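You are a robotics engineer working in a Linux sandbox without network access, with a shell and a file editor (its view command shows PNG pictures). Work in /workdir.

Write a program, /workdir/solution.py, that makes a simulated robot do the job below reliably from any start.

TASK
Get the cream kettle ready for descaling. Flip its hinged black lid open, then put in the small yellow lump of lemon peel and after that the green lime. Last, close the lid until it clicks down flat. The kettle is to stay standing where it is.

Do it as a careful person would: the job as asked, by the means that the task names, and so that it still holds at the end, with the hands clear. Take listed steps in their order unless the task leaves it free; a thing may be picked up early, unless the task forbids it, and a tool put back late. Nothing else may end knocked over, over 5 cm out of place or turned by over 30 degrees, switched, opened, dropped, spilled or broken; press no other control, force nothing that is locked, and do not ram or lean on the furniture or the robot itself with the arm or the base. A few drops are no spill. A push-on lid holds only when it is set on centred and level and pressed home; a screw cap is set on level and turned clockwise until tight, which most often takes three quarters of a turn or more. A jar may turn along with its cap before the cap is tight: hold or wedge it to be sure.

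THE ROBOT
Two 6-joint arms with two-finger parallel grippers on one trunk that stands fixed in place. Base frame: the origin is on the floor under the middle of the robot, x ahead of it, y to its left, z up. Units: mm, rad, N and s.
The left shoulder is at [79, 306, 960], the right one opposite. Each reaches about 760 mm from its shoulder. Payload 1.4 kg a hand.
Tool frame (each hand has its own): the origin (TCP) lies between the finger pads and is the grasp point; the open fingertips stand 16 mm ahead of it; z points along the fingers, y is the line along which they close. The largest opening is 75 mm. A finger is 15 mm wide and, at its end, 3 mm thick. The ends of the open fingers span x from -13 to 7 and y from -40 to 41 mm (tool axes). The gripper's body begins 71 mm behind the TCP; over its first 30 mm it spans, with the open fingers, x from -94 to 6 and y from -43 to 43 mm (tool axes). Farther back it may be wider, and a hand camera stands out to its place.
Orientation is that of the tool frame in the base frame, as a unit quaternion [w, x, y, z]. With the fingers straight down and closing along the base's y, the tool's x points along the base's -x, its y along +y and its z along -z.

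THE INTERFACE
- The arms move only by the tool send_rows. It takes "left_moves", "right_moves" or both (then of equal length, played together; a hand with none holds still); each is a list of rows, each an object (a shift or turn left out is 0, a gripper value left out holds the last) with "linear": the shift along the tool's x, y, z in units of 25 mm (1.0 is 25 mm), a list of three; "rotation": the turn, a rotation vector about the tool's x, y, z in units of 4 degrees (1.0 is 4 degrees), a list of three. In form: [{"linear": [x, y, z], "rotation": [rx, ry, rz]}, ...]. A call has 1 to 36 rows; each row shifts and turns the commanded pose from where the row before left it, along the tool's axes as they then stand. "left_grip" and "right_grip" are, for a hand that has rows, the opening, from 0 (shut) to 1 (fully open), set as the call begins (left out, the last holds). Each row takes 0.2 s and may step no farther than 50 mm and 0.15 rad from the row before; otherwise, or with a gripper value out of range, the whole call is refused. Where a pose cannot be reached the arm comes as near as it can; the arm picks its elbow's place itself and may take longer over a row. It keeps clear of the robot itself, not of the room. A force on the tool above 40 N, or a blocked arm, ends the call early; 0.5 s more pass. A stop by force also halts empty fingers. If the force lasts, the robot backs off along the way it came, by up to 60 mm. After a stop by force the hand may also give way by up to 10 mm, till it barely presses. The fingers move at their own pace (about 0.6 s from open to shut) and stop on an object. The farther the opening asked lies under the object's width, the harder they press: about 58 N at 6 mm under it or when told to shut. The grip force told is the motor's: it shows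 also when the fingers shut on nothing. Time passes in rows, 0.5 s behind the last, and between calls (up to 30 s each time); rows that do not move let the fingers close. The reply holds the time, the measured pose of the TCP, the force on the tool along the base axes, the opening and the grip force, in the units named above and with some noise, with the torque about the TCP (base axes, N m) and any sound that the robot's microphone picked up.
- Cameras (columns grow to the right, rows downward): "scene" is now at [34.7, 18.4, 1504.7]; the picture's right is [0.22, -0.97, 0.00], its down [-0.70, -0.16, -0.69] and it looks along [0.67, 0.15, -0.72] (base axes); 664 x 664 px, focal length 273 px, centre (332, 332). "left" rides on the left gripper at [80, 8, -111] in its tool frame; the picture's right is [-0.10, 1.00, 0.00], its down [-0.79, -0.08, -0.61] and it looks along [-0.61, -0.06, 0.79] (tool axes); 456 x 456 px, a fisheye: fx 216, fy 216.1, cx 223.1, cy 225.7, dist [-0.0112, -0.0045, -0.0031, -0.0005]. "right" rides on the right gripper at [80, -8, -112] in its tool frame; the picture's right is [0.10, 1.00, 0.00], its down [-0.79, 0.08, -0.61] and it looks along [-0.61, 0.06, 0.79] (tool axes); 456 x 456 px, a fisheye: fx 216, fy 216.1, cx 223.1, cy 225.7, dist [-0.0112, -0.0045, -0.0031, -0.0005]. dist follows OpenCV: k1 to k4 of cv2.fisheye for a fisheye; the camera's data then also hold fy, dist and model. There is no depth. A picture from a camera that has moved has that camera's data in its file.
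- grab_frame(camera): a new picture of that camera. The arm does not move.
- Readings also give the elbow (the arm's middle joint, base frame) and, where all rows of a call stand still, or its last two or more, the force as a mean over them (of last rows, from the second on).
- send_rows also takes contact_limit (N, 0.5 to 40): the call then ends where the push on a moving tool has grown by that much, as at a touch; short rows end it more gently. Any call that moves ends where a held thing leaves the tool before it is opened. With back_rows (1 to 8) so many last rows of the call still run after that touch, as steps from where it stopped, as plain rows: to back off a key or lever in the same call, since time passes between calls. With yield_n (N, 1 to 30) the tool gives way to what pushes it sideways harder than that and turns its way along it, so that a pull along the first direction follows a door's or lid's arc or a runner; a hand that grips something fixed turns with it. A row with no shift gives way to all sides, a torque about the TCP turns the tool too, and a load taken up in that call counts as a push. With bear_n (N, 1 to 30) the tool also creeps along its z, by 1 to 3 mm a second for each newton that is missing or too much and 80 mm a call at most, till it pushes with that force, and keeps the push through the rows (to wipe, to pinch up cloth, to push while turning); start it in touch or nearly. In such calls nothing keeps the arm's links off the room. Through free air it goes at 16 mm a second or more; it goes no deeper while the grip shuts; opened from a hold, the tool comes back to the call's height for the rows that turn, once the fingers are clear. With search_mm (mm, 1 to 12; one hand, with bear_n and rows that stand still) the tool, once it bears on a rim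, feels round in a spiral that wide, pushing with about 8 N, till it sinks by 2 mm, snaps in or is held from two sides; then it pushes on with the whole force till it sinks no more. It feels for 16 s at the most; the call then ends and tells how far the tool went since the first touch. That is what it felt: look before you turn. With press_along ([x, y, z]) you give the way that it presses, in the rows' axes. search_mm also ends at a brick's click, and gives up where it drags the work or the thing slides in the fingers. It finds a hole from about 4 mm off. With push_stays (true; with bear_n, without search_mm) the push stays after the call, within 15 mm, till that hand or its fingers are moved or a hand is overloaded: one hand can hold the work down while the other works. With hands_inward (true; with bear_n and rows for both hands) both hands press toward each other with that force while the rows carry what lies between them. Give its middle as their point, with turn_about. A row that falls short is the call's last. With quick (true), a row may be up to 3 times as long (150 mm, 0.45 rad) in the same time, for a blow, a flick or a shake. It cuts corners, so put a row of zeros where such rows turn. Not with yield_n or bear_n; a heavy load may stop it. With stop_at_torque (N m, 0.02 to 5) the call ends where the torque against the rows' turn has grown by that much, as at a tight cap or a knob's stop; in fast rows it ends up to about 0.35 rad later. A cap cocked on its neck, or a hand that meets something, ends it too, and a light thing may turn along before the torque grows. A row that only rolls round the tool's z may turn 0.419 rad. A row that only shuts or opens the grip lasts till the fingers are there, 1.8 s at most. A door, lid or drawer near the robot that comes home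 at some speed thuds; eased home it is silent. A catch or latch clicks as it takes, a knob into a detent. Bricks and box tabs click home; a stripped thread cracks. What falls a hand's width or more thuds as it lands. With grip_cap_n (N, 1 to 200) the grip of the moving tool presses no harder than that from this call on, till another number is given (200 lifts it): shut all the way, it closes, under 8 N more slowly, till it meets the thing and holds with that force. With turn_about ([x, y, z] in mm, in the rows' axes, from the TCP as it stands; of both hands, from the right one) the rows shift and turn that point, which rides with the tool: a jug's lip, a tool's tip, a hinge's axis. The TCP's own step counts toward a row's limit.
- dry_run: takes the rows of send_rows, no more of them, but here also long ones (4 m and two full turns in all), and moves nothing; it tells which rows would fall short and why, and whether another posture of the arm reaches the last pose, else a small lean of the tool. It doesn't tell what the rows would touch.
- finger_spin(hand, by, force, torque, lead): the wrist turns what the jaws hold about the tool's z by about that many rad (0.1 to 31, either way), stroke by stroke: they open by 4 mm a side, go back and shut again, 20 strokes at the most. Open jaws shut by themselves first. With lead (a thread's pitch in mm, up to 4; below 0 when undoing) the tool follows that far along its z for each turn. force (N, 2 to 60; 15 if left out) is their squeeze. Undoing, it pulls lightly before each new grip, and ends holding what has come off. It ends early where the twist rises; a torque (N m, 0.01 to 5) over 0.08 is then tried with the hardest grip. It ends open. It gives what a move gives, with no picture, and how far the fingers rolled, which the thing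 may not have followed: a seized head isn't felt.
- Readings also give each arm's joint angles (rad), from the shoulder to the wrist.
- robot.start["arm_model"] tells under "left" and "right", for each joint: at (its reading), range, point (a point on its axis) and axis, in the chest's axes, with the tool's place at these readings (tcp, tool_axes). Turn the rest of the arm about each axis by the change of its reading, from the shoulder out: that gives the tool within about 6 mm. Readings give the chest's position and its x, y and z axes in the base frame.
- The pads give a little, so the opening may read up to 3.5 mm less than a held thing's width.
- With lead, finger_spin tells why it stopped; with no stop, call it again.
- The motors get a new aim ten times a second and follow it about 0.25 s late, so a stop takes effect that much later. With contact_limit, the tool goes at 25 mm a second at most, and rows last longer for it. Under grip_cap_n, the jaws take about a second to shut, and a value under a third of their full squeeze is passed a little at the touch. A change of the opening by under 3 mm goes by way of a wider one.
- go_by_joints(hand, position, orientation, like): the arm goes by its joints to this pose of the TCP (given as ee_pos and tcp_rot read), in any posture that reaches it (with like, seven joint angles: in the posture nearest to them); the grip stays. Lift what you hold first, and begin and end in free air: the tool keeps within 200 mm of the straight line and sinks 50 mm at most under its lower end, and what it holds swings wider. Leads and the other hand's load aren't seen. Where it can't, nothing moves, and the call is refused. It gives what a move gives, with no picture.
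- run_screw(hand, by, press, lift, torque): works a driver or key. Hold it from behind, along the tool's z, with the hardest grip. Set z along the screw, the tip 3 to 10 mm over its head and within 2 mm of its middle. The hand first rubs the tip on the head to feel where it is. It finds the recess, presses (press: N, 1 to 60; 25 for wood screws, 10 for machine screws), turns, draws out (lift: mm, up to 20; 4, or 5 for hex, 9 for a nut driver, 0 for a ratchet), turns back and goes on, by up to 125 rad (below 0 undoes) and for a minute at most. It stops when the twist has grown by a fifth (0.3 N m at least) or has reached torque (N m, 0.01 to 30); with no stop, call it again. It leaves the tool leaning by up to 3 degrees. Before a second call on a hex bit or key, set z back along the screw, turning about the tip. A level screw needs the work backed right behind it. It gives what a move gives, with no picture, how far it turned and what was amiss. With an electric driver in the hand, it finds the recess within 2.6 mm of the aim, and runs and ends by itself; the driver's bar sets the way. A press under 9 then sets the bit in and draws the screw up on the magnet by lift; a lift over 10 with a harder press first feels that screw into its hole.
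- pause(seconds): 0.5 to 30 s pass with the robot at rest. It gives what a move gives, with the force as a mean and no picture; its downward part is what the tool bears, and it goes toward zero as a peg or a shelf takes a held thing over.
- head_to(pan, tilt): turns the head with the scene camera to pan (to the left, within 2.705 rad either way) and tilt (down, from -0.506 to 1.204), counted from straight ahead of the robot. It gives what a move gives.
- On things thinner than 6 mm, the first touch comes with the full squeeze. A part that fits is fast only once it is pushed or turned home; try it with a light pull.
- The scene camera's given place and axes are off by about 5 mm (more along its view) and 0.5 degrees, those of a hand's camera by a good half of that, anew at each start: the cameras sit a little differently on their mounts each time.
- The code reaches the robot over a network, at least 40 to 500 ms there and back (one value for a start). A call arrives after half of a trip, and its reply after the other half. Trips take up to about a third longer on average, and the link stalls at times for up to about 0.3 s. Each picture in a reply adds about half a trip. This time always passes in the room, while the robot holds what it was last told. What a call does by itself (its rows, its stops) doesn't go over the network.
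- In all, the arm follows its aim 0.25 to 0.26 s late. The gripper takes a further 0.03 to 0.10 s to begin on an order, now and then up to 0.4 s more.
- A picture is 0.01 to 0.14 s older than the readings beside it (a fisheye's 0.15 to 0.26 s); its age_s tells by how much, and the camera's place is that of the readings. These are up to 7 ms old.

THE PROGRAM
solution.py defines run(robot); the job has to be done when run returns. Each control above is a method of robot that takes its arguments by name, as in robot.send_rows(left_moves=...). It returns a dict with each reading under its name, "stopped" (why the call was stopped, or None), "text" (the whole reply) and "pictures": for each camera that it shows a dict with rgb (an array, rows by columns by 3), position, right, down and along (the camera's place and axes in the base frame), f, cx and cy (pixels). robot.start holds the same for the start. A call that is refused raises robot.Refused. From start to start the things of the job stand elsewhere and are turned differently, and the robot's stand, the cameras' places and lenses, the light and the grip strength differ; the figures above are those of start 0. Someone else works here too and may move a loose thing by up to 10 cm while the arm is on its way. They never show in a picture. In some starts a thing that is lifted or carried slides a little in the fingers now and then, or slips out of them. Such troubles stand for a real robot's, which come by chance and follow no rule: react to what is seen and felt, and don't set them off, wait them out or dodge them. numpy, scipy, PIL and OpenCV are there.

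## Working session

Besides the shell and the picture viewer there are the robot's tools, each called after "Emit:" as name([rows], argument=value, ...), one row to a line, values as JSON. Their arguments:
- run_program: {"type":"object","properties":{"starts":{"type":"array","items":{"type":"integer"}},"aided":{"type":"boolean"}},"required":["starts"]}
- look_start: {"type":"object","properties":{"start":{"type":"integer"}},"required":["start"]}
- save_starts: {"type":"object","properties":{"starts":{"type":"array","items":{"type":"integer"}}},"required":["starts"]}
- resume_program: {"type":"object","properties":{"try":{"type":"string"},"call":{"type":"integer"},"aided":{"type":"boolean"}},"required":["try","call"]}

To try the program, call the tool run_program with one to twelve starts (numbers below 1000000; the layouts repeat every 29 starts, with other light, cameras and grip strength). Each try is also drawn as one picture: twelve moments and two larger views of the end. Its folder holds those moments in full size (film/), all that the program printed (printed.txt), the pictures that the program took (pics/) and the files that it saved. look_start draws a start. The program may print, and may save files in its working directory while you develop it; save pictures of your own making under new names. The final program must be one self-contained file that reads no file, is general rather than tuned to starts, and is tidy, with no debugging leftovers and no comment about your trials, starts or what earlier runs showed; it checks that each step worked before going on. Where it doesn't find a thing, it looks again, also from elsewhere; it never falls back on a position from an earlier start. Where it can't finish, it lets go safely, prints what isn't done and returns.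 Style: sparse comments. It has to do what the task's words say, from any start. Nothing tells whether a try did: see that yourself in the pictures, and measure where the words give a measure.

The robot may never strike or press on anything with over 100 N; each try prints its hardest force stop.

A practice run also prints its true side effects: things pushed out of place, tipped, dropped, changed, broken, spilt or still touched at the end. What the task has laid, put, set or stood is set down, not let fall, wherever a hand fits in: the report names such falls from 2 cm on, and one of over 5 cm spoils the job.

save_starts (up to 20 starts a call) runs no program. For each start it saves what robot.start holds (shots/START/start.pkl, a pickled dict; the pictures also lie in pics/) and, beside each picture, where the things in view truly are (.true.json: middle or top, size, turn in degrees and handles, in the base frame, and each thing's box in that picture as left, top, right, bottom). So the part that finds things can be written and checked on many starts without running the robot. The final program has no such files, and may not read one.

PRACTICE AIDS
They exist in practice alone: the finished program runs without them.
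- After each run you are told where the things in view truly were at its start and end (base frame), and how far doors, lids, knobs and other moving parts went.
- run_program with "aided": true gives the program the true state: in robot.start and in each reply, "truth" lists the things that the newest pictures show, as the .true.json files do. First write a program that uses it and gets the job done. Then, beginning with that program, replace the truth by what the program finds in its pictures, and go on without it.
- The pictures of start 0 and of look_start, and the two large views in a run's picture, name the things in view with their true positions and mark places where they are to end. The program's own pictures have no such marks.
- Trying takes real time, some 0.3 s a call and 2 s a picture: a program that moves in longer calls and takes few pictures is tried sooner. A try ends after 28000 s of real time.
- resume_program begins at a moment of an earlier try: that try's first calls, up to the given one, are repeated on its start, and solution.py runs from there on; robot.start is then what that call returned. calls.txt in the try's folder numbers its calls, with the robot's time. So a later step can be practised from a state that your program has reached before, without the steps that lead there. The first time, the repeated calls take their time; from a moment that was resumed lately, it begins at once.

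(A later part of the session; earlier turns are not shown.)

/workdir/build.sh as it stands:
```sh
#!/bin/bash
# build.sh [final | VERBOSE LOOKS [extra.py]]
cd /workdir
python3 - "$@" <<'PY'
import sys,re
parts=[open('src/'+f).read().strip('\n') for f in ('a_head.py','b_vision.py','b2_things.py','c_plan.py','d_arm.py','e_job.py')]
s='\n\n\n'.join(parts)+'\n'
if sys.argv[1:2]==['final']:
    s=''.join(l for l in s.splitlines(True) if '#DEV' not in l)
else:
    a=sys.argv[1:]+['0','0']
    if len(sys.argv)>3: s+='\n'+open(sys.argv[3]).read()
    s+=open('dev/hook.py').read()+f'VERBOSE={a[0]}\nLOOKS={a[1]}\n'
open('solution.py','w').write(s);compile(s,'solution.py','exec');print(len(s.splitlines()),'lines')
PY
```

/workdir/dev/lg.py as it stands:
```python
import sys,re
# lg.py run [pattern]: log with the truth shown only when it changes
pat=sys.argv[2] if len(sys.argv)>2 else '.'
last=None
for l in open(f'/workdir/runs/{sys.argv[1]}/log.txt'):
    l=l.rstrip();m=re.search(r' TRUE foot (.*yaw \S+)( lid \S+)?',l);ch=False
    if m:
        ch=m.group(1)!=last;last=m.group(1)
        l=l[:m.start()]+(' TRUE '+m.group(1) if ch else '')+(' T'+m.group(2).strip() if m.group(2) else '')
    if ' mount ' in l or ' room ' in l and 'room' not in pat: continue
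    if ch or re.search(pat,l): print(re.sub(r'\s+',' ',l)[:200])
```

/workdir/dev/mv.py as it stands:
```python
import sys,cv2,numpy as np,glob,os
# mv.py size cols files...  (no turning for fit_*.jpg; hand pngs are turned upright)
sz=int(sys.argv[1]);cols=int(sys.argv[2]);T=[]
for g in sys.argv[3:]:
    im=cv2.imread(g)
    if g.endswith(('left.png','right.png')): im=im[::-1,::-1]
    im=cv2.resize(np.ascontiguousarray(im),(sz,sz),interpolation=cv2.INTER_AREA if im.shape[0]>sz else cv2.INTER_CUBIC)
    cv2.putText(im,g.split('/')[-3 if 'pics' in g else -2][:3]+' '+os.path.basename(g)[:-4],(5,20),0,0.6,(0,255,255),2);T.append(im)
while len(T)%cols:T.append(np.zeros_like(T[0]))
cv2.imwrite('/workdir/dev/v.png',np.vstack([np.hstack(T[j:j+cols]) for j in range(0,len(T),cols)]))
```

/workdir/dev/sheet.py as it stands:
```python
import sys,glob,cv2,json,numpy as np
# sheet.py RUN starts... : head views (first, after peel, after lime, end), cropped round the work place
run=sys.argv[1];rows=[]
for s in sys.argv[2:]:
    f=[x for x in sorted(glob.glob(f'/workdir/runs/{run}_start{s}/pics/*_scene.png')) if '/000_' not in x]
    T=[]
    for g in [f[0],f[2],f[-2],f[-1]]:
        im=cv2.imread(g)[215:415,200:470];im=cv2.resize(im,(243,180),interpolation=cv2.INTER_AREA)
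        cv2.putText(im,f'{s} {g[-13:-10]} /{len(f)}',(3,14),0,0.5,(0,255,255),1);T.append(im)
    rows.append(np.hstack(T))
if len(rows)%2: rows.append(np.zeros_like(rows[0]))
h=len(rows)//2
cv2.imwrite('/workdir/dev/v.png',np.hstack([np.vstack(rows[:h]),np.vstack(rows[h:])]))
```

View /workdir/dev/v.png

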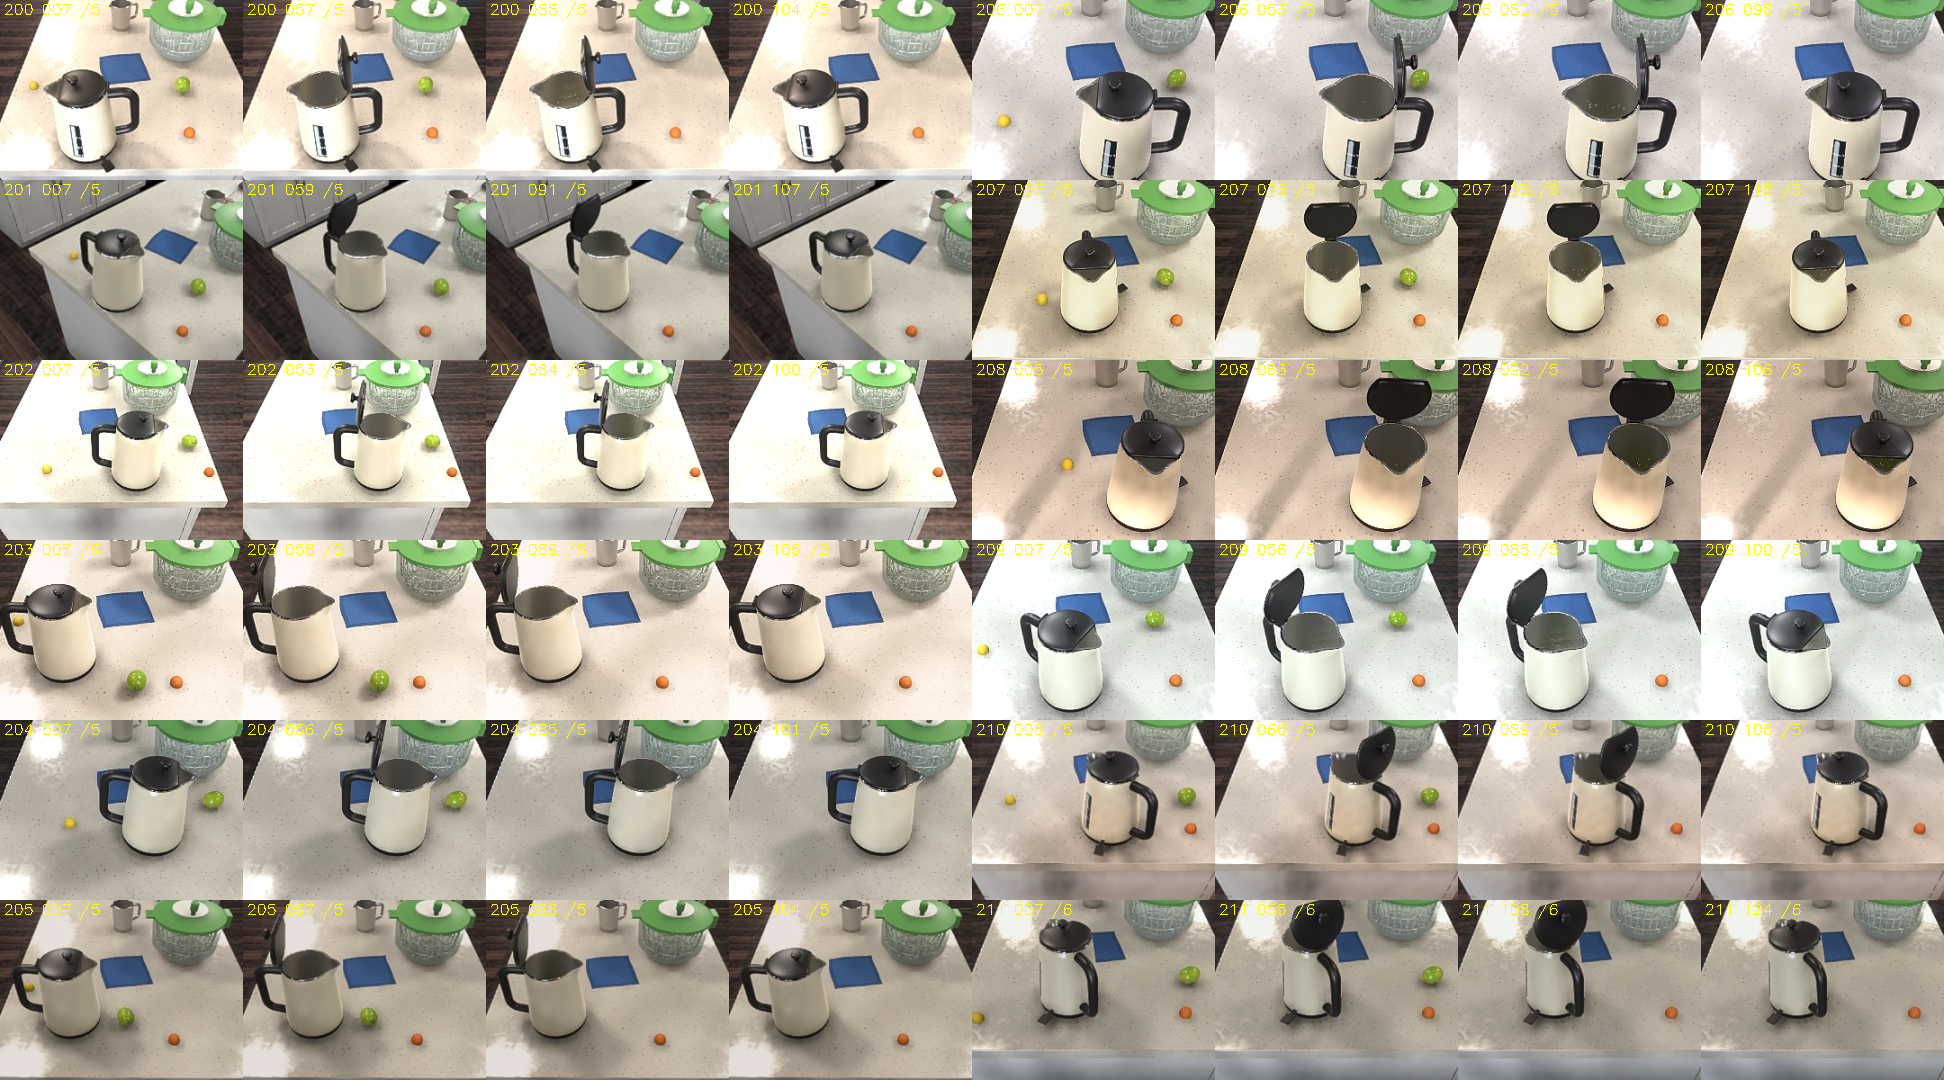

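Emit:
run_program(starts=[212,213,214,216,217,218,219,220,221,222,223,224], aided=false)

```text
start 212: the program ran to its end; ended at 173 s after 80 calls; force stops 0; side effects: none; picture: runs/036_start212/film.png
truly, at the start (base frame, mm): kettle lid middle [445.0, 98.0, 1113.0], turned to -0.0 degrees (shut 0.0, open 82.0); lemon peel middle [549.0, 301.0, 925.0], turned 74.0 degrees; kettle middle [433.0, 123.0, 1012.0], turned 117.0 degrees; lime middle [554.0, -195.0, 937.0], turned -93.0 degrees; kettle switch middle [507.0, 189.0, 936.0], turned to -0.0 degrees (shut 0.0, open 14.0); carrot end middle [351.0, -270.0, 925.0], turned 0.0 degrees; top snack drawer middle [535.0, 165.0, 746.0], slid to 0.0 (shut 0.0, open 475.0)
truly, at the end (base frame, mm): kettle lid middle [445.0, 98.0, 1113.0], turned to -0.0 degrees (shut 0.0, open 82.0); kettle middle [433.0, 123.0, 1012.0], turned 117.0 degrees; carrot end middle [351.0, -270.0, 925.0], turned 0.0 degrees; kettle switch middle [507.0, 189.0, 936.0], turned to 0.0 degrees (shut 0.0, open 14.0)
truly, parts that move: kettle lid turns from 0 (shut) to 82 (open) degrees: -0 at the start, -0 to 82 on the way, -0 at the end; kettle switch turns from 0 (shut) to 14 (open) degrees: -0 at the start, -0 to -0 on the way, 0 at the end; top snack drawer slides from 0 (shut) to 475 (open) mm: 0 at the start, 0 to 0 on the way, 0 at the end; salad spinner crank turns from 0 (shut) to 360 (open) degrees: 0 at the start, 0 to 0 on the way, 0 at the end; spinner basket turns from 0 (shut) to 360 (open) degrees: 0 at the start, 0 to 0 on the way, 0 at the end; salad spinner lid turns from 0 (shut) to 100 (open) degrees: -0 at the start, -0 to -0 on the way, -0 at the end
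Done: the lemon peel and the lime are in the kettle, and its lid is shut.

start 213: the program ran to its end; ended at 212 s after 89 calls; force stops 0; side effects: none; picture: runs/036_start213/film.png
truly, at the start (base frame, mm): kettle lid middle [580.0, -42.0, 1113.0], turned to -0.0 degrees (shut 0.0, open 82.0); lemon peel middle [610.0, 156.0, 925.0], turned -36.0 degrees; kettle middle [552.0, -35.0, 1012.0], turned 167.0 degrees; lime middle [756.0, -221.0, 937.0], turned 82.0 degrees; kettle switch middle [552.0, 65.0, 936.0], turned to -0.0 degrees (shut 0.0, open 14.0); top snack drawer middle [685.0, 115.0, 746.0], slid to 0.0 (shut 0.0, open 475.0)
truly, at the end (base frame, mm): kettle lid middle [578.0, -41.0, 1113.0], turned to -0.0 degrees (shut 0.0, open 82.0); lemon peel middle [624.0, -79.0, 953.0], turned -58.0 degrees; kettle middle [551.0, -34.0, 1012.0], turned 168.0 degrees; carrot end middle [560.0, -357.0, 925.0], turned 0.0 degrees
truly, parts that move: kettle lid turns from 0 (shut) to 82 (open) degrees: -0 at the start, -0 to 82 on the way, -0 at the end; kettle switch turns from 0 (shut) to 14 (open) degrees: -0 at the start, -0 to -0 on the way, 0 at the end; top snack drawer slides from 0 (shut) to 475 (open) mm: 0 at the start, 0 to 0 on the way, 0 at the end; salad spinner crank turns from 0 (shut) to 360 (open) degrees: 0 at the start, 0 to 0 on the way, 0 at the end; salad spinner lid turns from 0 (shut) to 100 (open) degrees: -0 at the start, -0 to -0 on the way, -0 at the end; spinner basket turns from 0 (shut) to 360 (open) degrees: 0 at the start, 0 to 0 on the way, 0 at the end; middle snack drawer slides from 0 (shut) to 475 (open) mm: 0 at the start, 0 to 0 on the way, 0 at the end
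Done: the lemon peel and the lime are in the kettle, and its lid is shut.

start 214: the program ran to its end; ended at 172 s after 77 calls; force stops 0; side effects: none; picture: runs/036_start214/film.png
truly, at the start (base frame, mm): kettle lid middle [620.0, 64.0, 1113.0], turned to -0.0 degrees (shut 0.0, open 82.0); lemon peel middle [573.0, 249.0, 925.0], turned -82.0 degrees; kettle middle [595.0, 77.0, 1012.0], turned 154.0 degrees; lime middle [650.0, -202.0, 937.0], turned 26.0 degrees; carrot end middle [560.0, -191.0, 925.0], turned 0.0 degrees; kettle switch middle [615.0, 174.0, 936.0], turned to -0.0 degrees (shut 0.0, open 14.0); top snack drawer middle [685.0, 115.0, 746.0], slid to 0.0 (shut 0.0, open 475.0)
truly, at the end (base frame, mm): kettle lid middle [620.0, 64.0, 1113.0], turned to -0.0 degrees (shut 0.0, open 82.0); kettle middle [595.0, 77.0, 1012.0], turned 154.0 degrees; carrot end middle [560.0, -191.0, 925.0], turned 0.0 degrees
truly, parts that move: kettle lid turns from 0 (shut) to 82 (open) degrees: -0 at the start, -0 to 82 on the way, -0 at the end; kettle switch turns from 0 (shut) to 14 (open) degrees: -0 at the start, -0 to -0 on the way, 0 at the end; top snack drawer slides from 0 (shut) to 475 (open) mm: 0 at the start, 0 to 0 on the way, 0 at the end; salad spinner crank turns from 0 (shut) to 360 (open) degrees: 0 at the start, 0 to 0 on the way, 0 at the end; spinner basket turns from 0 (shut) to 360 (open) degrees: 0 at the start, 0 to 0 on the way, 0 at the end; salad spinner lid turns from 0 (shut) to 100 (open) degrees: -0 at the start, -0 to -0 on the way, -0 at the end
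Done: the lemon peel and the lime are in the kettle, and its lid is shut.

start 216: the program ran to its end; ended at 215 s after 82 calls; force stops 0; side effects: none; picture: runs/036_start216/film.png
truly, at the start (base frame, mm): kettle lid middle [546.0, 49.0, 1113.0], turned to -0.0 degrees (shut 0.0, open 82.0); lemon peel middle [589.0, 190.0, 925.0], turned 68.0 degrees; kettle middle [518.0, 44.0, 1012.0], turned -170.0 degrees; lime middle [446.0, -148.0, 937.0], turned 11.0 degrees; carrot end middle [406.0, -270.0, 925.0], turned 0.0 degrees; kettle switch middle [477.0, 135.0, 936.0], turned to -0.0 degrees (shut 0.0, open 14.0); top snack drawer middle [585.0, 165.0, 746.0], slid to 0.0 (shut 0.0, open 475.0)
truly, at the end (base frame, mm): kettle lid middle [546.0, 49.0, 1113.0], turned to -0.0 degrees (shut 0.0, open 82.0); kettle middle [518.0, 44.0, 1012.0], turned -170.0 degrees; carrot end middle [406.0, -270.0, 925.0], turned 0.0 degrees; kettle switch middle [477.0, 135.0, 936.0], turned to 0.0 degrees (shut 0.0, open 14.0)
truly, parts that move: kettle lid turns from 0 (shut) to 82 (open) degrees: -0 at the start, -0 to 82 on the way, -0 at the end; kettle switch turns from 0 (shut) to 14 (open) degrees: -0 at the start, -0 to -0 on the way, 0 at the end; top snack drawer slides from 0 (shut) to 475 (open) mm: 0 at the start, 0 to 0 on the way, 0 at the end; salad spinner crank turns from 0 (shut) to 360 (open) degrees: 0 at the start, 0 to 0 on the way, 0 at the end; salad spinner lid turns from 0 (shut) to 100 (open) degrees: -0 at the start, -0 to -0 on the way, -0 at the end; spinner basket turns from 0 (shut) to 360 (open) degrees: 0 at the start, 0 to 0 on the way, 0 at the end; middle snack drawer slides from 0 (shut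) to 475 (open) mm: 0 at the start, 0 to 0 on the way, 0 at the end
Done: the lemon peel and the lime are in the kettle, and its lid is shut.

start 217: the program ran to its end; ended at 162 s after 77 calls; force stops 0; side effects: none; picture: runs/036_start217/film.png
truly, at the start (base frame, mm): kettle lid middle [434.0, 79.0, 1113.0], turned to -0.0 degrees (shut 0.0, open 82.0); lemon peel middle [378.0, 228.0, 925.0], turned -115.0 degrees; kettle middle [435.0, 51.0, 1012.0], turned -86.0 degrees; lime middle [530.0, -216.0, 937.0], turned -164.0 degrees; kettle switch middle [341.0, 20.0, 936.0], turned to -0.0 degrees (shut 0.0, open 14.0); carrot end middle [410.0, -209.0, 925.0], turned 0.0 degrees; top snack drawer middle [535.0, 115.0, 746.0], slid to 0.0 (shut 0.0, open 475.0)
truly, at the end (base frame, mm): kettle lid middle [434.0, 79.0, 1113.0], turned to -0.0 degrees (shut 0.0, open 82.0); lemon peel middle [470.0, 40.0, 953.0], turned -132.0 degrees; kettle middle [435.0, 51.0, 1012.0], turned -86.0 degrees; carrot end middle [410.0, -209.0, 925.0], turned 0.0 degrees
truly, parts that move: kettle lid turns from 0 (shut) to 82 (open) degrees: -0 at the start, -0 to 82 on the way, -0 at the end; kettle switch turns from 0 (shut) to 14 (open) degrees: -0 at the start, -0 to -0 on the way, 0 at the end; top snack drawer slides from 0 (shut) to 475 (open) mm: 0 at the start, 0 to 0 on the way, 0 at the end; salad spinner crank turns from 0 (shut) to 360 (open) degrees: 0 at the start, 0 to 0 on the way, 0 at the end; spinner basket turns from 0 (shut) to 360 (open) degrees: 0 at the start, 0 to 0 on the way, 0 at the end; salad spinner lid turns from 0 (shut) to 100 (open) degrees: -0 at the start, -0 to -0 on the way, -0 at the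 end
Done: the lemon peel and the lime are in the kettle, and its lid is shut.

start 218: the program ran to its end; ended at 205 s after 102 calls; force stops 0; side effects: none; picture: runs/036_start218/film.png
truly, at the start (base frame, mm): kettle lid middle [619.0, -78.0, 1113.0], turned to -0.0 degrees (shut 0.0, open 82.0); lemon peel middle [629.0, 256.0, 925.0], turned 170.0 degrees; kettle middle [595.0, -92.0, 1012.0], turned -149.0 degrees; lime middle [754.0, -339.0, 937.0], turned -71.0 degrees; carrot end middle [610.0, -328.0, 925.0], turned 0.0 degrees; kettle switch middle [525.0, -22.0, 936.0], turned to -0.0 degrees (shut 0.0, open 14.0); top snack drawer middle [735.0, 65.0, 746.0], slid to 0.0 (shut 0.0, open 475.0)
truly, at the end (base frame, mm): kettle lid middle [619.0, -79.0, 1113.0], turned to -0.0 degrees (shut 0.0, open 82.0); kettle middle [595.0, -93.0, 1012.0], turned -149.0 degrees; carrot end middle [589.0, -339.0, 925.0], turned -2.0 degrees
truly, parts that move: kettle lid turns from 0 (shut) to 82 (open) degrees: -0 at the start, -0 to 82 on the way, -0 at the end; kettle switch turns from 0 (shut) to 14 (open) degrees: -0 at the start, -0 to -0 on the way, 0 at the end; top snack drawer slides from 0 (shut) to 475 (open) mm: 0 at the start, 0 to 0 on the way, 0 at the end; salad spinner crank turns from 0 (shut) to 360 (open) degrees: 0 at the start, 0 to 0 on the way, 0 at the end; salad spinner lid turns from 0 (shut) to 100 (open) degrees: -0 at the start, -0 to -0 on the way, -0 at the end; spinner basket turns from 0 (shut) to 360 (open) degrees: 0 at the start, 0 to 0 on the way, 0 at the end
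Trouble: the right arm was stopped: stopped in row 14 (right hand): the held thing left the tool; the commanded pose is now the measured one
Done: the lemon peel and the lime are in the kettle, and its lid is shut.

start 219: the program ran to its end; ended at 202 s after 90 calls; force stops 0; side effects: none; picture: runs/036_start219/film.png
truly, at the start (base frame, mm): kettle lid middle [464.0, -14.0, 1113.0], turned to -0.0 degrees (shut 0.0, open 82.0); lemon peel middle [485.0, 130.0, 925.0], turned -94.0 degrees; kettle middle [492.0, -18.0, 1012.0], turned -7.0 degrees; lime middle [569.0, -155.0, 937.0], turned 156.0 degrees; carrot end middle [510.0, -269.0, 925.0], turned 0.0 degrees; kettle switch middle [505.0, -116.0, 936.0], turned to -0.0 degrees (shut 0.0, open 14.0); top snack drawer middle [635.0, 65.0, 746.0], slid to 0.0 (shut 0.0, open 475.0)
truly, at the end (base frame, mm): kettle lid middle [464.0, -14.0, 1113.0], turned to -0.0 degrees (shut 0.0, open 82.0); lemon peel middle [508.0, -46.0, 953.0], turned -58.0 degrees; kettle middle [492.0, -18.0, 1012.0], turned -7.0 degrees; carrot end middle [510.0, -269.0, 925.0], turned 0.0 degrees; kettle switch middle [505.0, -116.0, 936.0], turned to 0.0 degrees (shut 0.0, open 14.0)
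truly, parts that move: kettle lid turns from 0 (shut) to 82 (open) degrees: -0 at the start, -0 to 82 on the way, -0 at the end; kettle switch turns from 0 (shut) to 14 (open) degrees: -0 at the start, -0 to -0 on the way, 0 at the end; top snack drawer slides from 0 (shut) to 475 (open) mm: 0 at the start, 0 to 0 on the way, 0 at the end; salad spinner crank turns from 0 (shut) to 360 (open) degrees: 0 at the start, 0 to 0 on the way, 0 at the end; spinner basket turns from 0 (shut) to 360 (open) degrees: 0 at the start, 0 to 0 on the way, 0 at the end; salad spinner lid turns from 0 (shut) to 100 (open) degrees: -0 at the start, -0 to -0 on the way, -0 at the end
Done: the lemon peel and the lime are in the kettle, and its lid is shut.

start 220: the program ran to its end; ended at 176 s after 75 calls; force stops 0; side effects: none; picture: runs/036_start220/film.png
truly, at the start (base frame, mm): kettle lid middle [505.0, -152.0, 1113.0], turned to -0.0 degrees (shut 0.0, open 82.0); lemon peel middle [583.0, 158.0, 925.0], turned -145.0 degrees; kettle middle [478.0, -143.0, 1012.0], turned 161.0 degrees; lime middle [503.0, -325.0, 937.0], turned 129.0 degrees; carrot end middle [410.0, -404.0, 925.0], turned 0.0 degrees; kettle switch middle [487.0, -44.0, 936.0], turned to -0.0 degrees (shut 0.0, open 14.0); top snack drawer middle [535.0, 115.0, 746.0], slid to 0.0 (shut 0.0, open 475.0)
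truly, at the end (base frame, mm): kettle lid middle [504.0, -152.0, 1113.0], turned to -0.0 degrees (shut 0.0, open 82.0); lemon peel middle [547.0, -193.0, 953.0], turned -170.0 degrees; kettle middle [478.0, -143.0, 1012.0], turned 161.0 degrees; carrot end middle [410.0, -404.0, 925.0], turned 0.0 degrees
truly, parts that move: kettle lid turns from 0 (shut) to 82 (open) degrees: -0 at the start, -0 to 82 on the way, -0 at the end; kettle switch turns from 0 (shut) to 14 (open) degrees: -0 at the start, -0 to -0 on the way, 0 at the end; top snack drawer slides from 0 (shut) to 475 (open) mm: 0 at the start, 0 to 0 on the way, 0 at the end; salad spinner crank turns from 0 (shut) to 360 (open) degrees: 0 at the start, 0 to 0 on the way, 0 at the end; salad spinner lid turns from 0 (shut) to 100 (open) degrees: -0 at the start, -0 to -0 on the way, -0 at the end; spinner basket turns from 0 (shut) to 360 (open) degrees: 0 at the start, 0 to 0 on the way, 0 at the end; middle snack drawer slides from 0 (shut) to 475 (open) mm: 0 at the start, 0 to 0 on the way, 0 at the end
Done: the lemon peel and the lime are in the kettle, and its lid is shut.

start 221: the program ran to its end; ended at 320 s after 155 calls; force stops 0; side effects: none; picture: runs/036_start221/film.png
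truly, at the start (base frame, mm): kettle lid middle [599.0, 167.0, 1113.0], turned to -0.0 degrees (shut 0.0, open 82.0); lemon peel middle [786.0, 255.0, 925.0], turned 80.0 degrees; kettle middle [575.0, 153.0, 1012.0], turned -150.0 degrees; lime middle [786.0, -132.0, 937.0], turned -48.0 degrees; kettle switch middle [506.0, 225.0, 936.0], turned to -0.0 degrees (shut 0.0, open 14.0); carrot end middle [560.0, -156.0, 925.0], turned 0.0 degrees; top snack drawer middle [685.0, 215.0, 746.0], slid to 0.0 (shut 0.0, open 475.0)
truly, at the end (base frame, mm): kettle lid middle [598.0, 166.0, 1113.0], turned to -0.0 degrees (shut 0.0, open 82.0); kettle middle [573.0, 153.0, 1012.0], turned -151.0 degrees; kettle switch middle [506.0, 226.0, 936.0], turned to 0.0 degrees (shut 0.0, open 14.0)
truly, parts that move: kettle lid turns from 0 (shut) to 82 (open) degrees: -0 at the start, -0 to 82 on the way, -0 at the end; kettle switch turns from 0 (shut) to 14 (open) degrees: -0 at the start, -0 to -0 on the way, 0 at the end; top snack drawer slides from 0 (shut) to 475 (open) mm: 0 at the start, 0 to 0 on the way, 0 at the end; top utensil drawer slides from 0 (shut) to 475 (open) mm: 0 at the start, 0 to 0 on the way, 0 at the end; salad spinner lid turns from 0 (shut) to 100 (open) degrees: -0 at the start, -0 to -0 on the way, -0 at the end; salad spinner crank turns from 0 (shut) to 360 (open) degrees: 0 at the start, 0 to 0 on the way, 0 at the end; spinner basket turns from 0 (shut) to 360 (open) degrees: 0 at the start, 0 to 0 on the way, 0 at the end; middle snack drawer slides from 0 (shut) to 475 (open) mm: 0 at the start, 0 to 0 on the way, 0 at the end
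Done: the lemon peel and the lime are in the kettle, and its lid is shut.

start 222: the program ran to its end; ended at 194 s after 81 calls; force stops 0; side effects: none; picture: runs/036_start222/film.png
truly, at the start (base frame, mm): kettle lid middle [506.0, -4.0, 1113.0], turned to -0.0 degrees (shut 0.0, open 82.0); lemon peel middle [427.0, 230.0, 925.0], turned -110.0 degrees; kettle middle [479.0, 5.0, 1012.0], turned 163.0 degrees; lime middle [612.0, -195.0, 937.0], turned -105.0 degrees; carrot end middle [460.0, -248.0, 925.0], turned 0.0 degrees; kettle switch middle [484.0, 105.0, 936.0], turned to -0.0 degrees (shut 0.0, open 14.0); top snack drawer middle [585.0, 115.0, 746.0], slid to 0.0 (shut 0.0, open 475.0)
truly, at the end (base frame, mm): kettle lid middle [505.0, -3.0, 1113.0], turned to -0.0 degrees (shut 0.0, open 82.0); lemon peel middle [542.0, -47.0, 953.0], turned -173.0 degrees; kettle middle [478.0, 5.0, 1012.0], turned 164.0 degrees; carrot end middle [460.0, -248.0, 925.0], turned 0.0 degrees
truly, parts that move: kettle lid turns from 0 (shut) to 82 (open) degrees: -0 at the start, -0 to 82 on the way, -0 at the end; kettle switch turns from 0 (shut) to 14 (open) degrees: -0 at the start, -0 to -0 on the way, 0 at the end; top snack drawer slides from 0 (shut) to 475 (open) mm: 0 at the start, 0 to 0 on the way, 0 at the end; salad spinner crank turns from 0 (shut) to 360 (open) degrees: 0 at the start, 0 to 0 on the way, 0 at the end; salad spinner lid turns from 0 (shut) to 100 (open) degrees: -0 at the start, -0 to -0 on the way, -0 at the end; spinner basket turns from 0 (shut) to 360 (open) degrees: 0 at the start, 0 to 0 on the way, 0 at the end
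Done: the lemon peel and the lime are in the kettle, and its lid is shut.

start 223: the program ran to its end; ended at 224 s after 86 calls; force stops 0; side effects: none; picture: runs/036_start223/film.png
truly, at the start (base frame, mm): kettle lid middle [489.0, -11.0, 1113.0], turned to -0.0 degrees (shut 0.0, open 82.0); lemon peel middle [476.0, 255.0, 925.0], turned -53.0 degrees; kettle middle [478.0, 15.0, 1012.0], turned 114.0 degrees; lime middle [659.0, -301.0, 937.0], turned -112.0 degrees; carrot end middle [460.0, -279.0, 925.0], turned 0.0 degrees; kettle switch middle [556.0, 76.0, 936.0], turned to -0.0 degrees (shut 0.0, open 14.0); top snack drawer middle [585.0, 65.0, 746.0], slid to 0.0 (shut 0.0, open 475.0)
truly, at the end (base frame, mm): kettle lid middle [489.0, -11.0, 1113.0], turned to -0.0 degrees (shut 0.0, open 82.0); kettle middle [478.0, 15.0, 1012.0], turned 114.0 degrees; carrot end middle [460.0, -279.0, 925.0], turned 0.0 degrees
truly, parts that move: kettle lid turns from 0 (shut) to 82 (open) degrees: -0 at the start, -0 to 82 on the way, -0 at the end; kettle switch turns from 0 (shut) to 14 (open) degrees: -0 at the start, -0 to -0 on the way, 0 at the end; top snack drawer slides from 0 (shut) to 475 (open) mm: 0 at the start, 0 to 0 on the way, 0 at the end; salad spinner crank turns from 0 (shut) to 360 (open) degrees: 0 at the start, 0 to 0 on the way, 0 at the end; spinner basket turns from 0 (shut) to 360 (open) degrees: 0 at the start, 0 to 0 on the way, 0 at the end; salad spinner lid turns from 0 (shut) to 100 (open) degrees: -0 at the start, -0 to -0 on the way, -0 at the end
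Trouble: the lime is not where it was
Done: the lemon peel and the lime are in the kettle, and its lid is shut.

start 224: the program ran to its end; ended at 181 s after 91 calls; force stops 0; side effects: none; picture: runs/036_start224/film.png
truly, at the start (base frame, mm): kettle lid middle [444.0, 52.0, 1113.0], turned to -0.0 degrees (shut 0.0, open 82.0); lemon peel middle [654.0, 176.0, 925.0], turned 146.0 degrees; kettle middle [469.0, 39.0, 1012.0], turned -26.0 degrees; lime middle [657.0, -236.0, 937.0], turned -27.0 degrees; carrot end middle [460.0, -201.0, 925.0], turned 0.0 degrees; kettle switch middle [449.0, -58.0, 936.0], turned to -0.0 degrees (shut 0.0, open 14.0); top snack drawer middle [585.0, 115.0, 746.0], slid to 0.0 (shut 0.0, open 475.0)
truly, at the end (base frame, mm): kettle lid middle [445.0, 52.0, 1113.0], turned to -0.0 degrees (shut 0.0, open 82.0); kettle middle [471.0, 39.0, 1012.0], turned -25.0 degrees; carrot end middle [460.0, -201.0, 925.0], turned 0.0 degrees
truly, parts that move: kettle lid turns from 0 (shut) to 82 (open) degrees: -0 at the start, -0 to 82 on the way, -0 at the end; kettle switch turns from 0 (shut) to 14 (open) degrees: -0 at the start, -0 to -0 on the way, 0 at the end; top snack drawer slides from 0 (shut) to 475 (open) mm: 0 at the start, 0 to 0 on the way, 0 at the end; salad spinner crank turns from 0 (shut) to 360 (open) degrees: 0 at the start, 0 to 0 on the way, 0 at the end; salad spinner lid turns from 0 (shut) to 100 (open) degrees: -0 at the start, -0 to -0 on the way, -0 at the end; middle snack drawer slides from 0 (shut) to 475 (open) mm: 0 at the start, 0 to 0 on the way, 0 at the end; spinner basket turns from 0 (shut) to 360 (open) degrees: 0 at the start, 0 to 0 on the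 way, 0 at the end
Trouble: the lid isn't down flat
Done: the lemon peel and the lime are in the kettle, and its lid is shut.
```

```bash
cd /workdir && cmp solution.py dev/final_a.py && echo same && python3 dev/sheet.py 036 212 213 214 216 217 218 219 220 221 222 223 224 && for s in 218 223 224; do echo == $s; cat runs/036_start$s/printed.txt; ls runs/036_start$s/pics | grep png | tr '\n' ' '; echo; done
```

```text
same
== 218
Trouble: the right arm was stopped: stopped in row 14 (right hand): the held thing left the tool; the commanded pose is now the measured one
Done: the lemon peel and the lime are in the kettle, and its lid is shut.
000_left.png 000_right.png 000_scene.png 007_scene.png 010_right.png 013_right.png 022_right.png 027_scene.png 030_left.png 033_left.png 039_left.png 043_left.png 046_left.png 048_left.png 057_scene.png 060_right.png 063_right.png 067_right.png 070_right.png 078_scene.png 081_right.png 084_right.png 087_right.png 092_right.png 095_right.png 098_right.png 107_scene.png 111_left.png 113_left.png 122_left.png 124_scene.png 
== 223
Trouble: the lime is not where it was
Done: the lemon peel and the lime are in the kettle, and its lid is shut.
000_left.png 000_right.png 000_scene.png 008_scene.png 011_left.png 013_left.png 021_left.png 027_scene.png 030_left.png 032_left.png 038_left.png 043_left.png 046_left.png 048_left.png 058_scene.png 061_right.png 065_scene.png 068_right.png 070_right.png 076_right.png 080_right.png 082_right.png 086_right.png 096_scene.png 098_left.png 101_left.png 109_left.png 112_scene.png 
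== 224
Trouble: the lid isn't down flat
Done: the lemon peel and the lime are in the kettle, and its lid is shut.
000_left.png 000_right.png 000_scene.png 007_scene.png 010_right.png 012_right.png 019_right.png 024_scene.png 027_left.png 029_left.png 035_left.png 039_left.png 042_left.png 044_left.png 053_scene.png 056_right.png 059_right.png 064_right.png 068_right.png 071_right.png 074_right.png 083_scene.png 085_right.png 089_right.png 100_right.png 104_scene.png 106_left.png 111_left.png 113_scene.png 
```

View /workdir/dev/v.png

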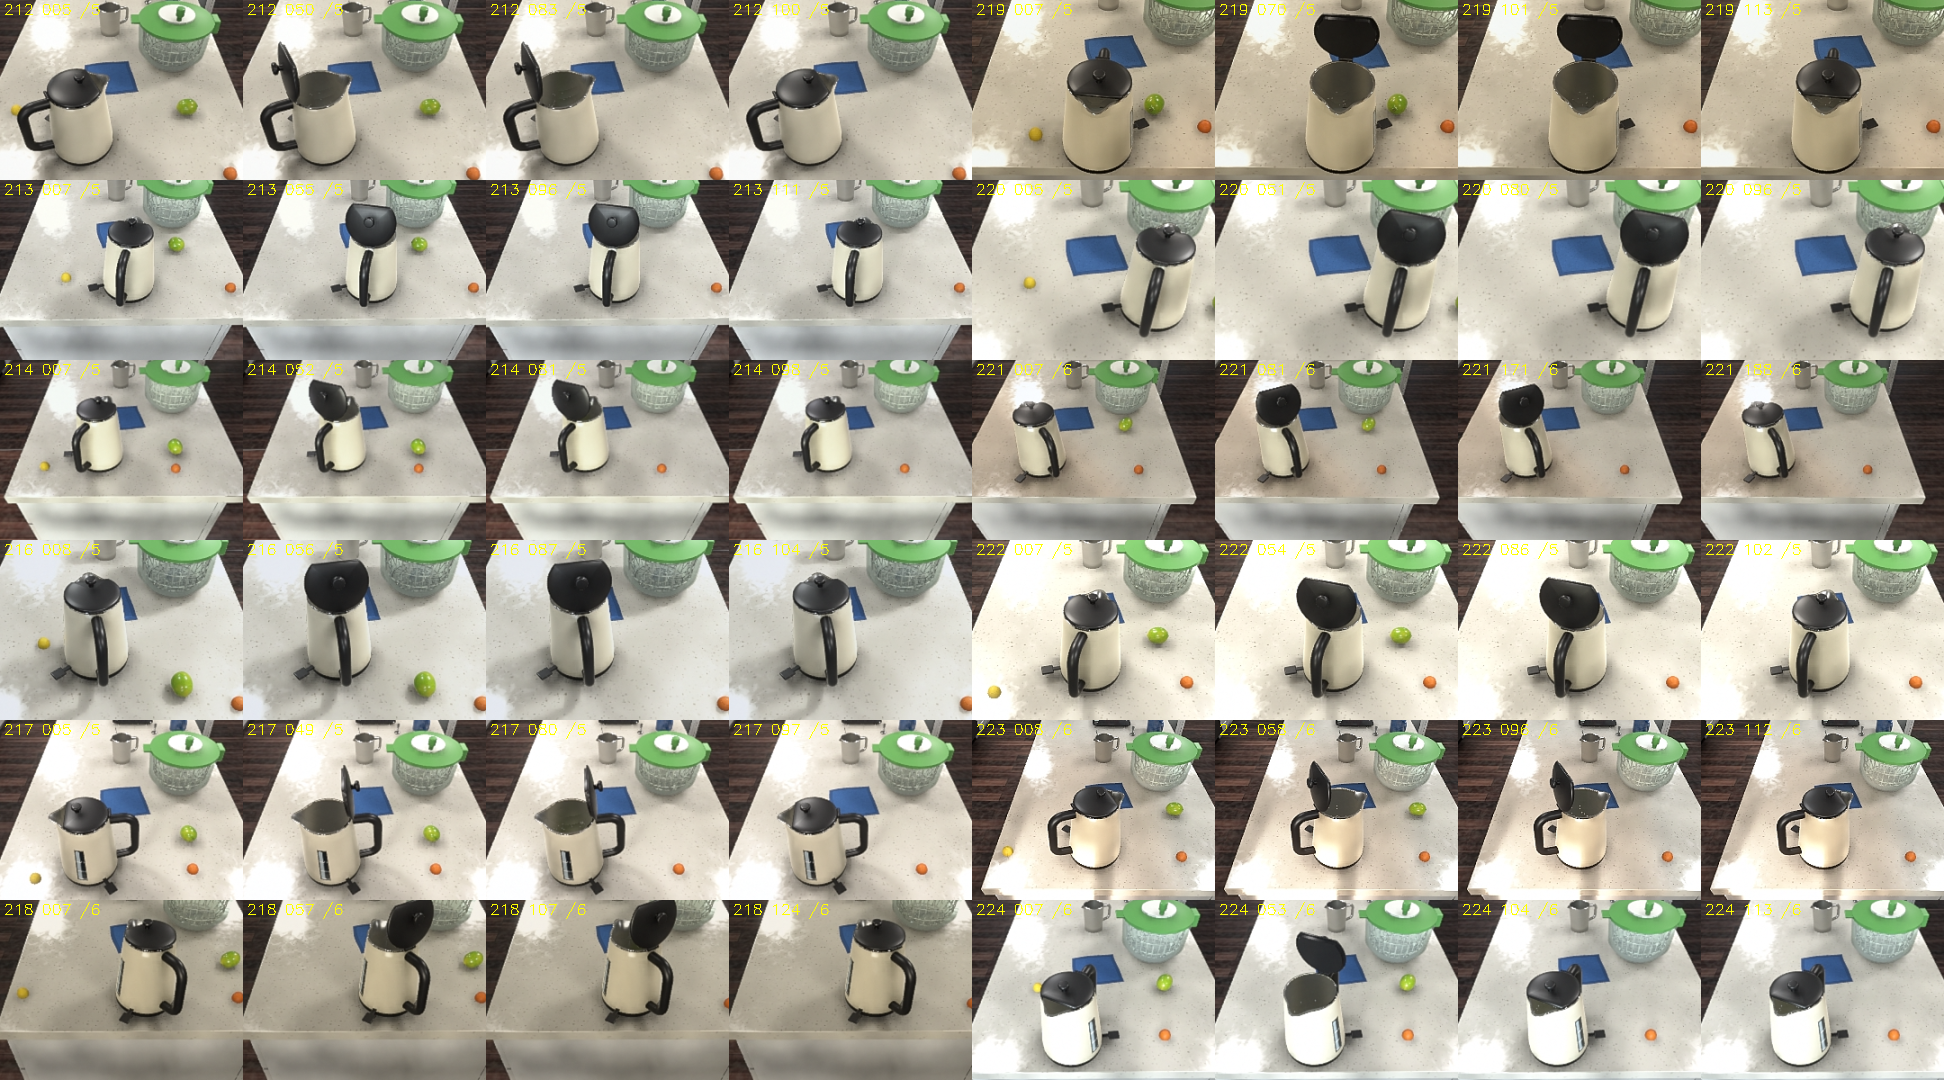

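```bash
cd /workdir && r=runs/036_start; python3 dev/mv.py 380 4 ${r}218/pics/{060_right,067_right,070_right,078_scene}.png ${r}223/pics/{058_scene,061_right,065_scene,068_right}.png ${r}224/pics/{089_right,100_right,106_left,111_left}.png; sed -n '50,62p' ${r}218/calls.txt; sed -n '66,91p' ${r}224/calls.txt | tr '\n' ';'
```

```text
50 98.8 s send_rows
51 98.8 s grab_frame
52 100.3 s send_rows
53 101.7 s send_rows
54 101.8 s grab_frame
55 104.1 s send_rows
56 106.7 s send_rows
57 106.8 s grab_frame
58 114.1 s send_rows
59 115.3 s send_rows
60 117.1 s send_rows
61 121.8 s send_rows
62 122.7 s go_by_joints
66 128.9 s grab_frame;67 134.9 s send_rows;68 135.0 s grab_frame;69 136.8 s send_rows;70 137.9 s send_rows;71 138.0 s grab_frame;72 139.7 s send_rows;73 140.7 s send_rows;74 141.8 s send_rows;75 142.8 s send_rows;76 145.9 s send_rows;77 152.6 s send_rows;78 153.8 s send_rows;79 155.6 s send_rows;80 155.7 s grab_frame;81 158.1 s send_rows;82 163.4 s send_rows;83 163.5 s grab_frame;84 169.5 s send_rows;85 169.7 s grab_frame;86 171.2 s send_rows;87 173.4 s send_rows;88 175.0 s send_rows;89 175.1 s grab_frame;90 180.9 s send_rows;91 181.0 s grab_frame;
```

View /workdir/dev/v.png

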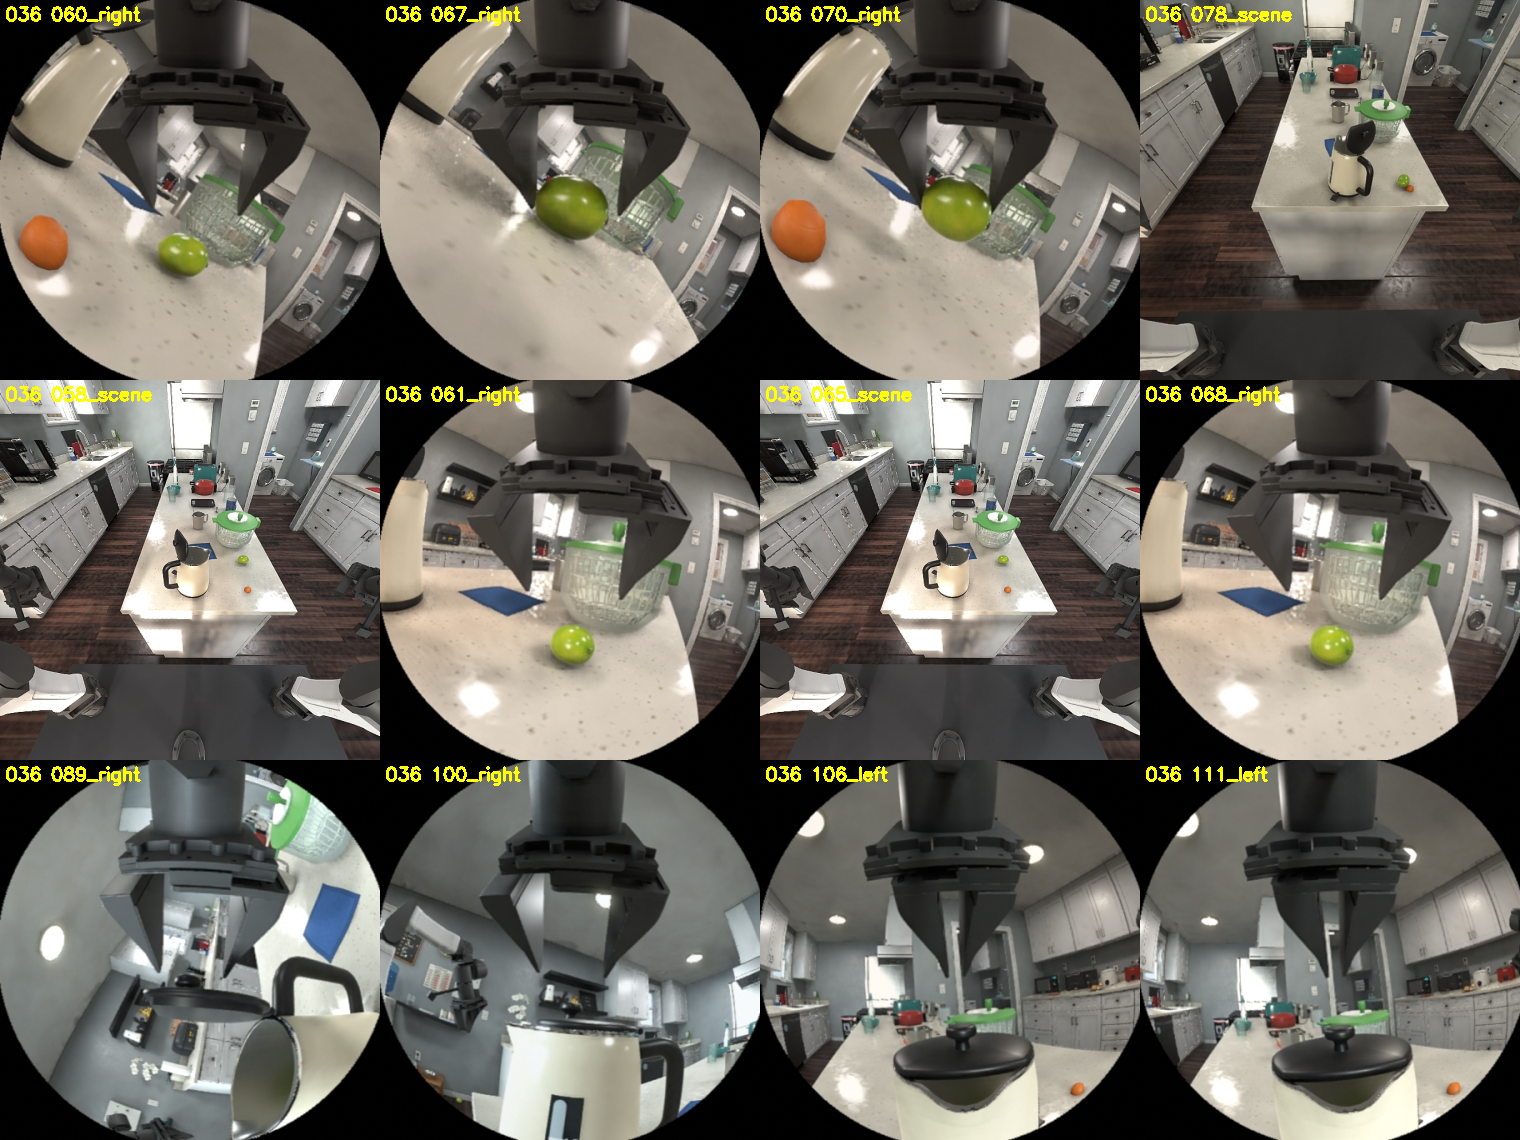

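```bash
cd /workdir; python3 dev/lg.py 034_start124 'load|fetch lime|relay|plan \{cost=[0-9.]+ side=right p' | cut -c1-160; cat dev/x_dist.py | head -40
```

```text
[6 10s] survey q 0.91 shift [ 3.1 1.1 -2.6] turn [-0.1 -0. 2.6] lid -1.6 TRUE [622.8 56.5 914. ] yaw -150 Tlid -0.0
[17 33s] sight left q 0.85 shift [-0.7 -0.5 3.5] turn [-0.1 0.7 0.5] lid 80.3 TRUE [622.1 56. 914. ] yaw -151 Tlid 80.2
[33 64s] load 3 [ 6. -0.7 12. 16. ] 30.00
[35 70s] load 3 [ 7.7 -1. 12.9 16. ] 30.00
[37 72s] load 3 [ 7.6 -0.5 12.9 16. ] 30.00
[44 86s] fetch lime (inf 0.90) {left=2.74 right=6.99}
[44 86s] plan {cost=0.90 side=right p=[ 680.2 -286. 938.3] axes=hpr[1, 42, 0] hover=[ 635.6 -287. 1000.4] opening=75.00}
[49 100s] fetch lime (inf 0.89) {left=2.73 right=7.07}
[49 100s] plan {cost=0.89 side=right p=[ 680.2 -285.9 938.3] axes=hpr[1, 42, 0] hover=[ 635.6 -286.9 1000.4] opening=75.00}
[60 120s] load 3 [-3.4 0.7 -0.8 29.5] 52.60
[60 120s] relay 2.47 [ 540. -112. 937.]
[66 138s] fetch lime (1.39 0.44) {left=2.73 right=inf}
[79 159s] load 3 [-1.1 0.1 -0.4 29.5] 48.90
[81 168s] load 3 [ 3. 0.7 2.5 29.5] 46.20
[83 170s] load 3 [ 2.6 0.4 2.2 29.5] 46.20
[104 213s] lid by left q 0.75 shift [ 0.7 0.2 -1.4] turn [ 0.1 -0.2 -1.1] lid -0.0 TRUE [621.1 56. 914. ] yaw -151 Tlid -0.0
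# practice harness: wrong belief about where a fruit lies, and a fruit let go on the way
_fetch, _travel, _close = Job.fetch, Arm.travel, Job.close_lid
_D = dict(moved={}, slips=0)
def _case(job): return int(abs(job.robot.start['left_ee_pos'][0]) * 10) % 4
def fetch(self, name):
    if name not in _D['moved'] and name in self.room.things:
        d = np.array([[-14, 16, 0], [-50, 60, 0], [-20, -8, 0], [-38, 10, 0]][(_case(self) + (name == LIME)) % 4], float) * [1, 1 if name == PEEL else -1, 1]
        _D['moved'][name] = d; self.room.things[name].centre = self.room.things[name].centre + d; dbg('HARNESS belief off by', name, d)
    _D['job'] = self
    return _fetch(self, name)
def travel(self, p, axes, opening=None):
    if self.load is not None and p[2] > 1100 and (self.load[3] > 20) == bool(_D['slips']) and _D['slips'] < 2:
        _D['slips'] += 1
        drive = self.drive
        def part(postures, **o):
            drive(postures[:max(2, int(len(postures) * [0.2, 0.45, 0.7, 0.9][(_case(_D['job']) + _D['slips']) % 4]))], **o)
            dbg('HARNESS lets go at', self.pose[0])
            self.grip(self.width + 14); self.play([], rests=1, **{self.side + '_grip': 0.0})
            self.command, self.in_step = self.reading, False
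            raise Trouble('harness')
        self.drive = part
        try: return _travel(self, p, axes, opening)
        finally: del self.drive
    return _travel(self, p, axes, opening)
def close_lid(self):
    _close(self)
    if not _D.get('pressed'):
        _D['pressed'] = True
        raise Trouble('harness: press once more')
Job.fetch, Arm.travel, Job.close_lid = fetch, travel, close_lid
```

```bash
cd /workdir && ./build.sh 1 0
```

```text
1779 lines
```

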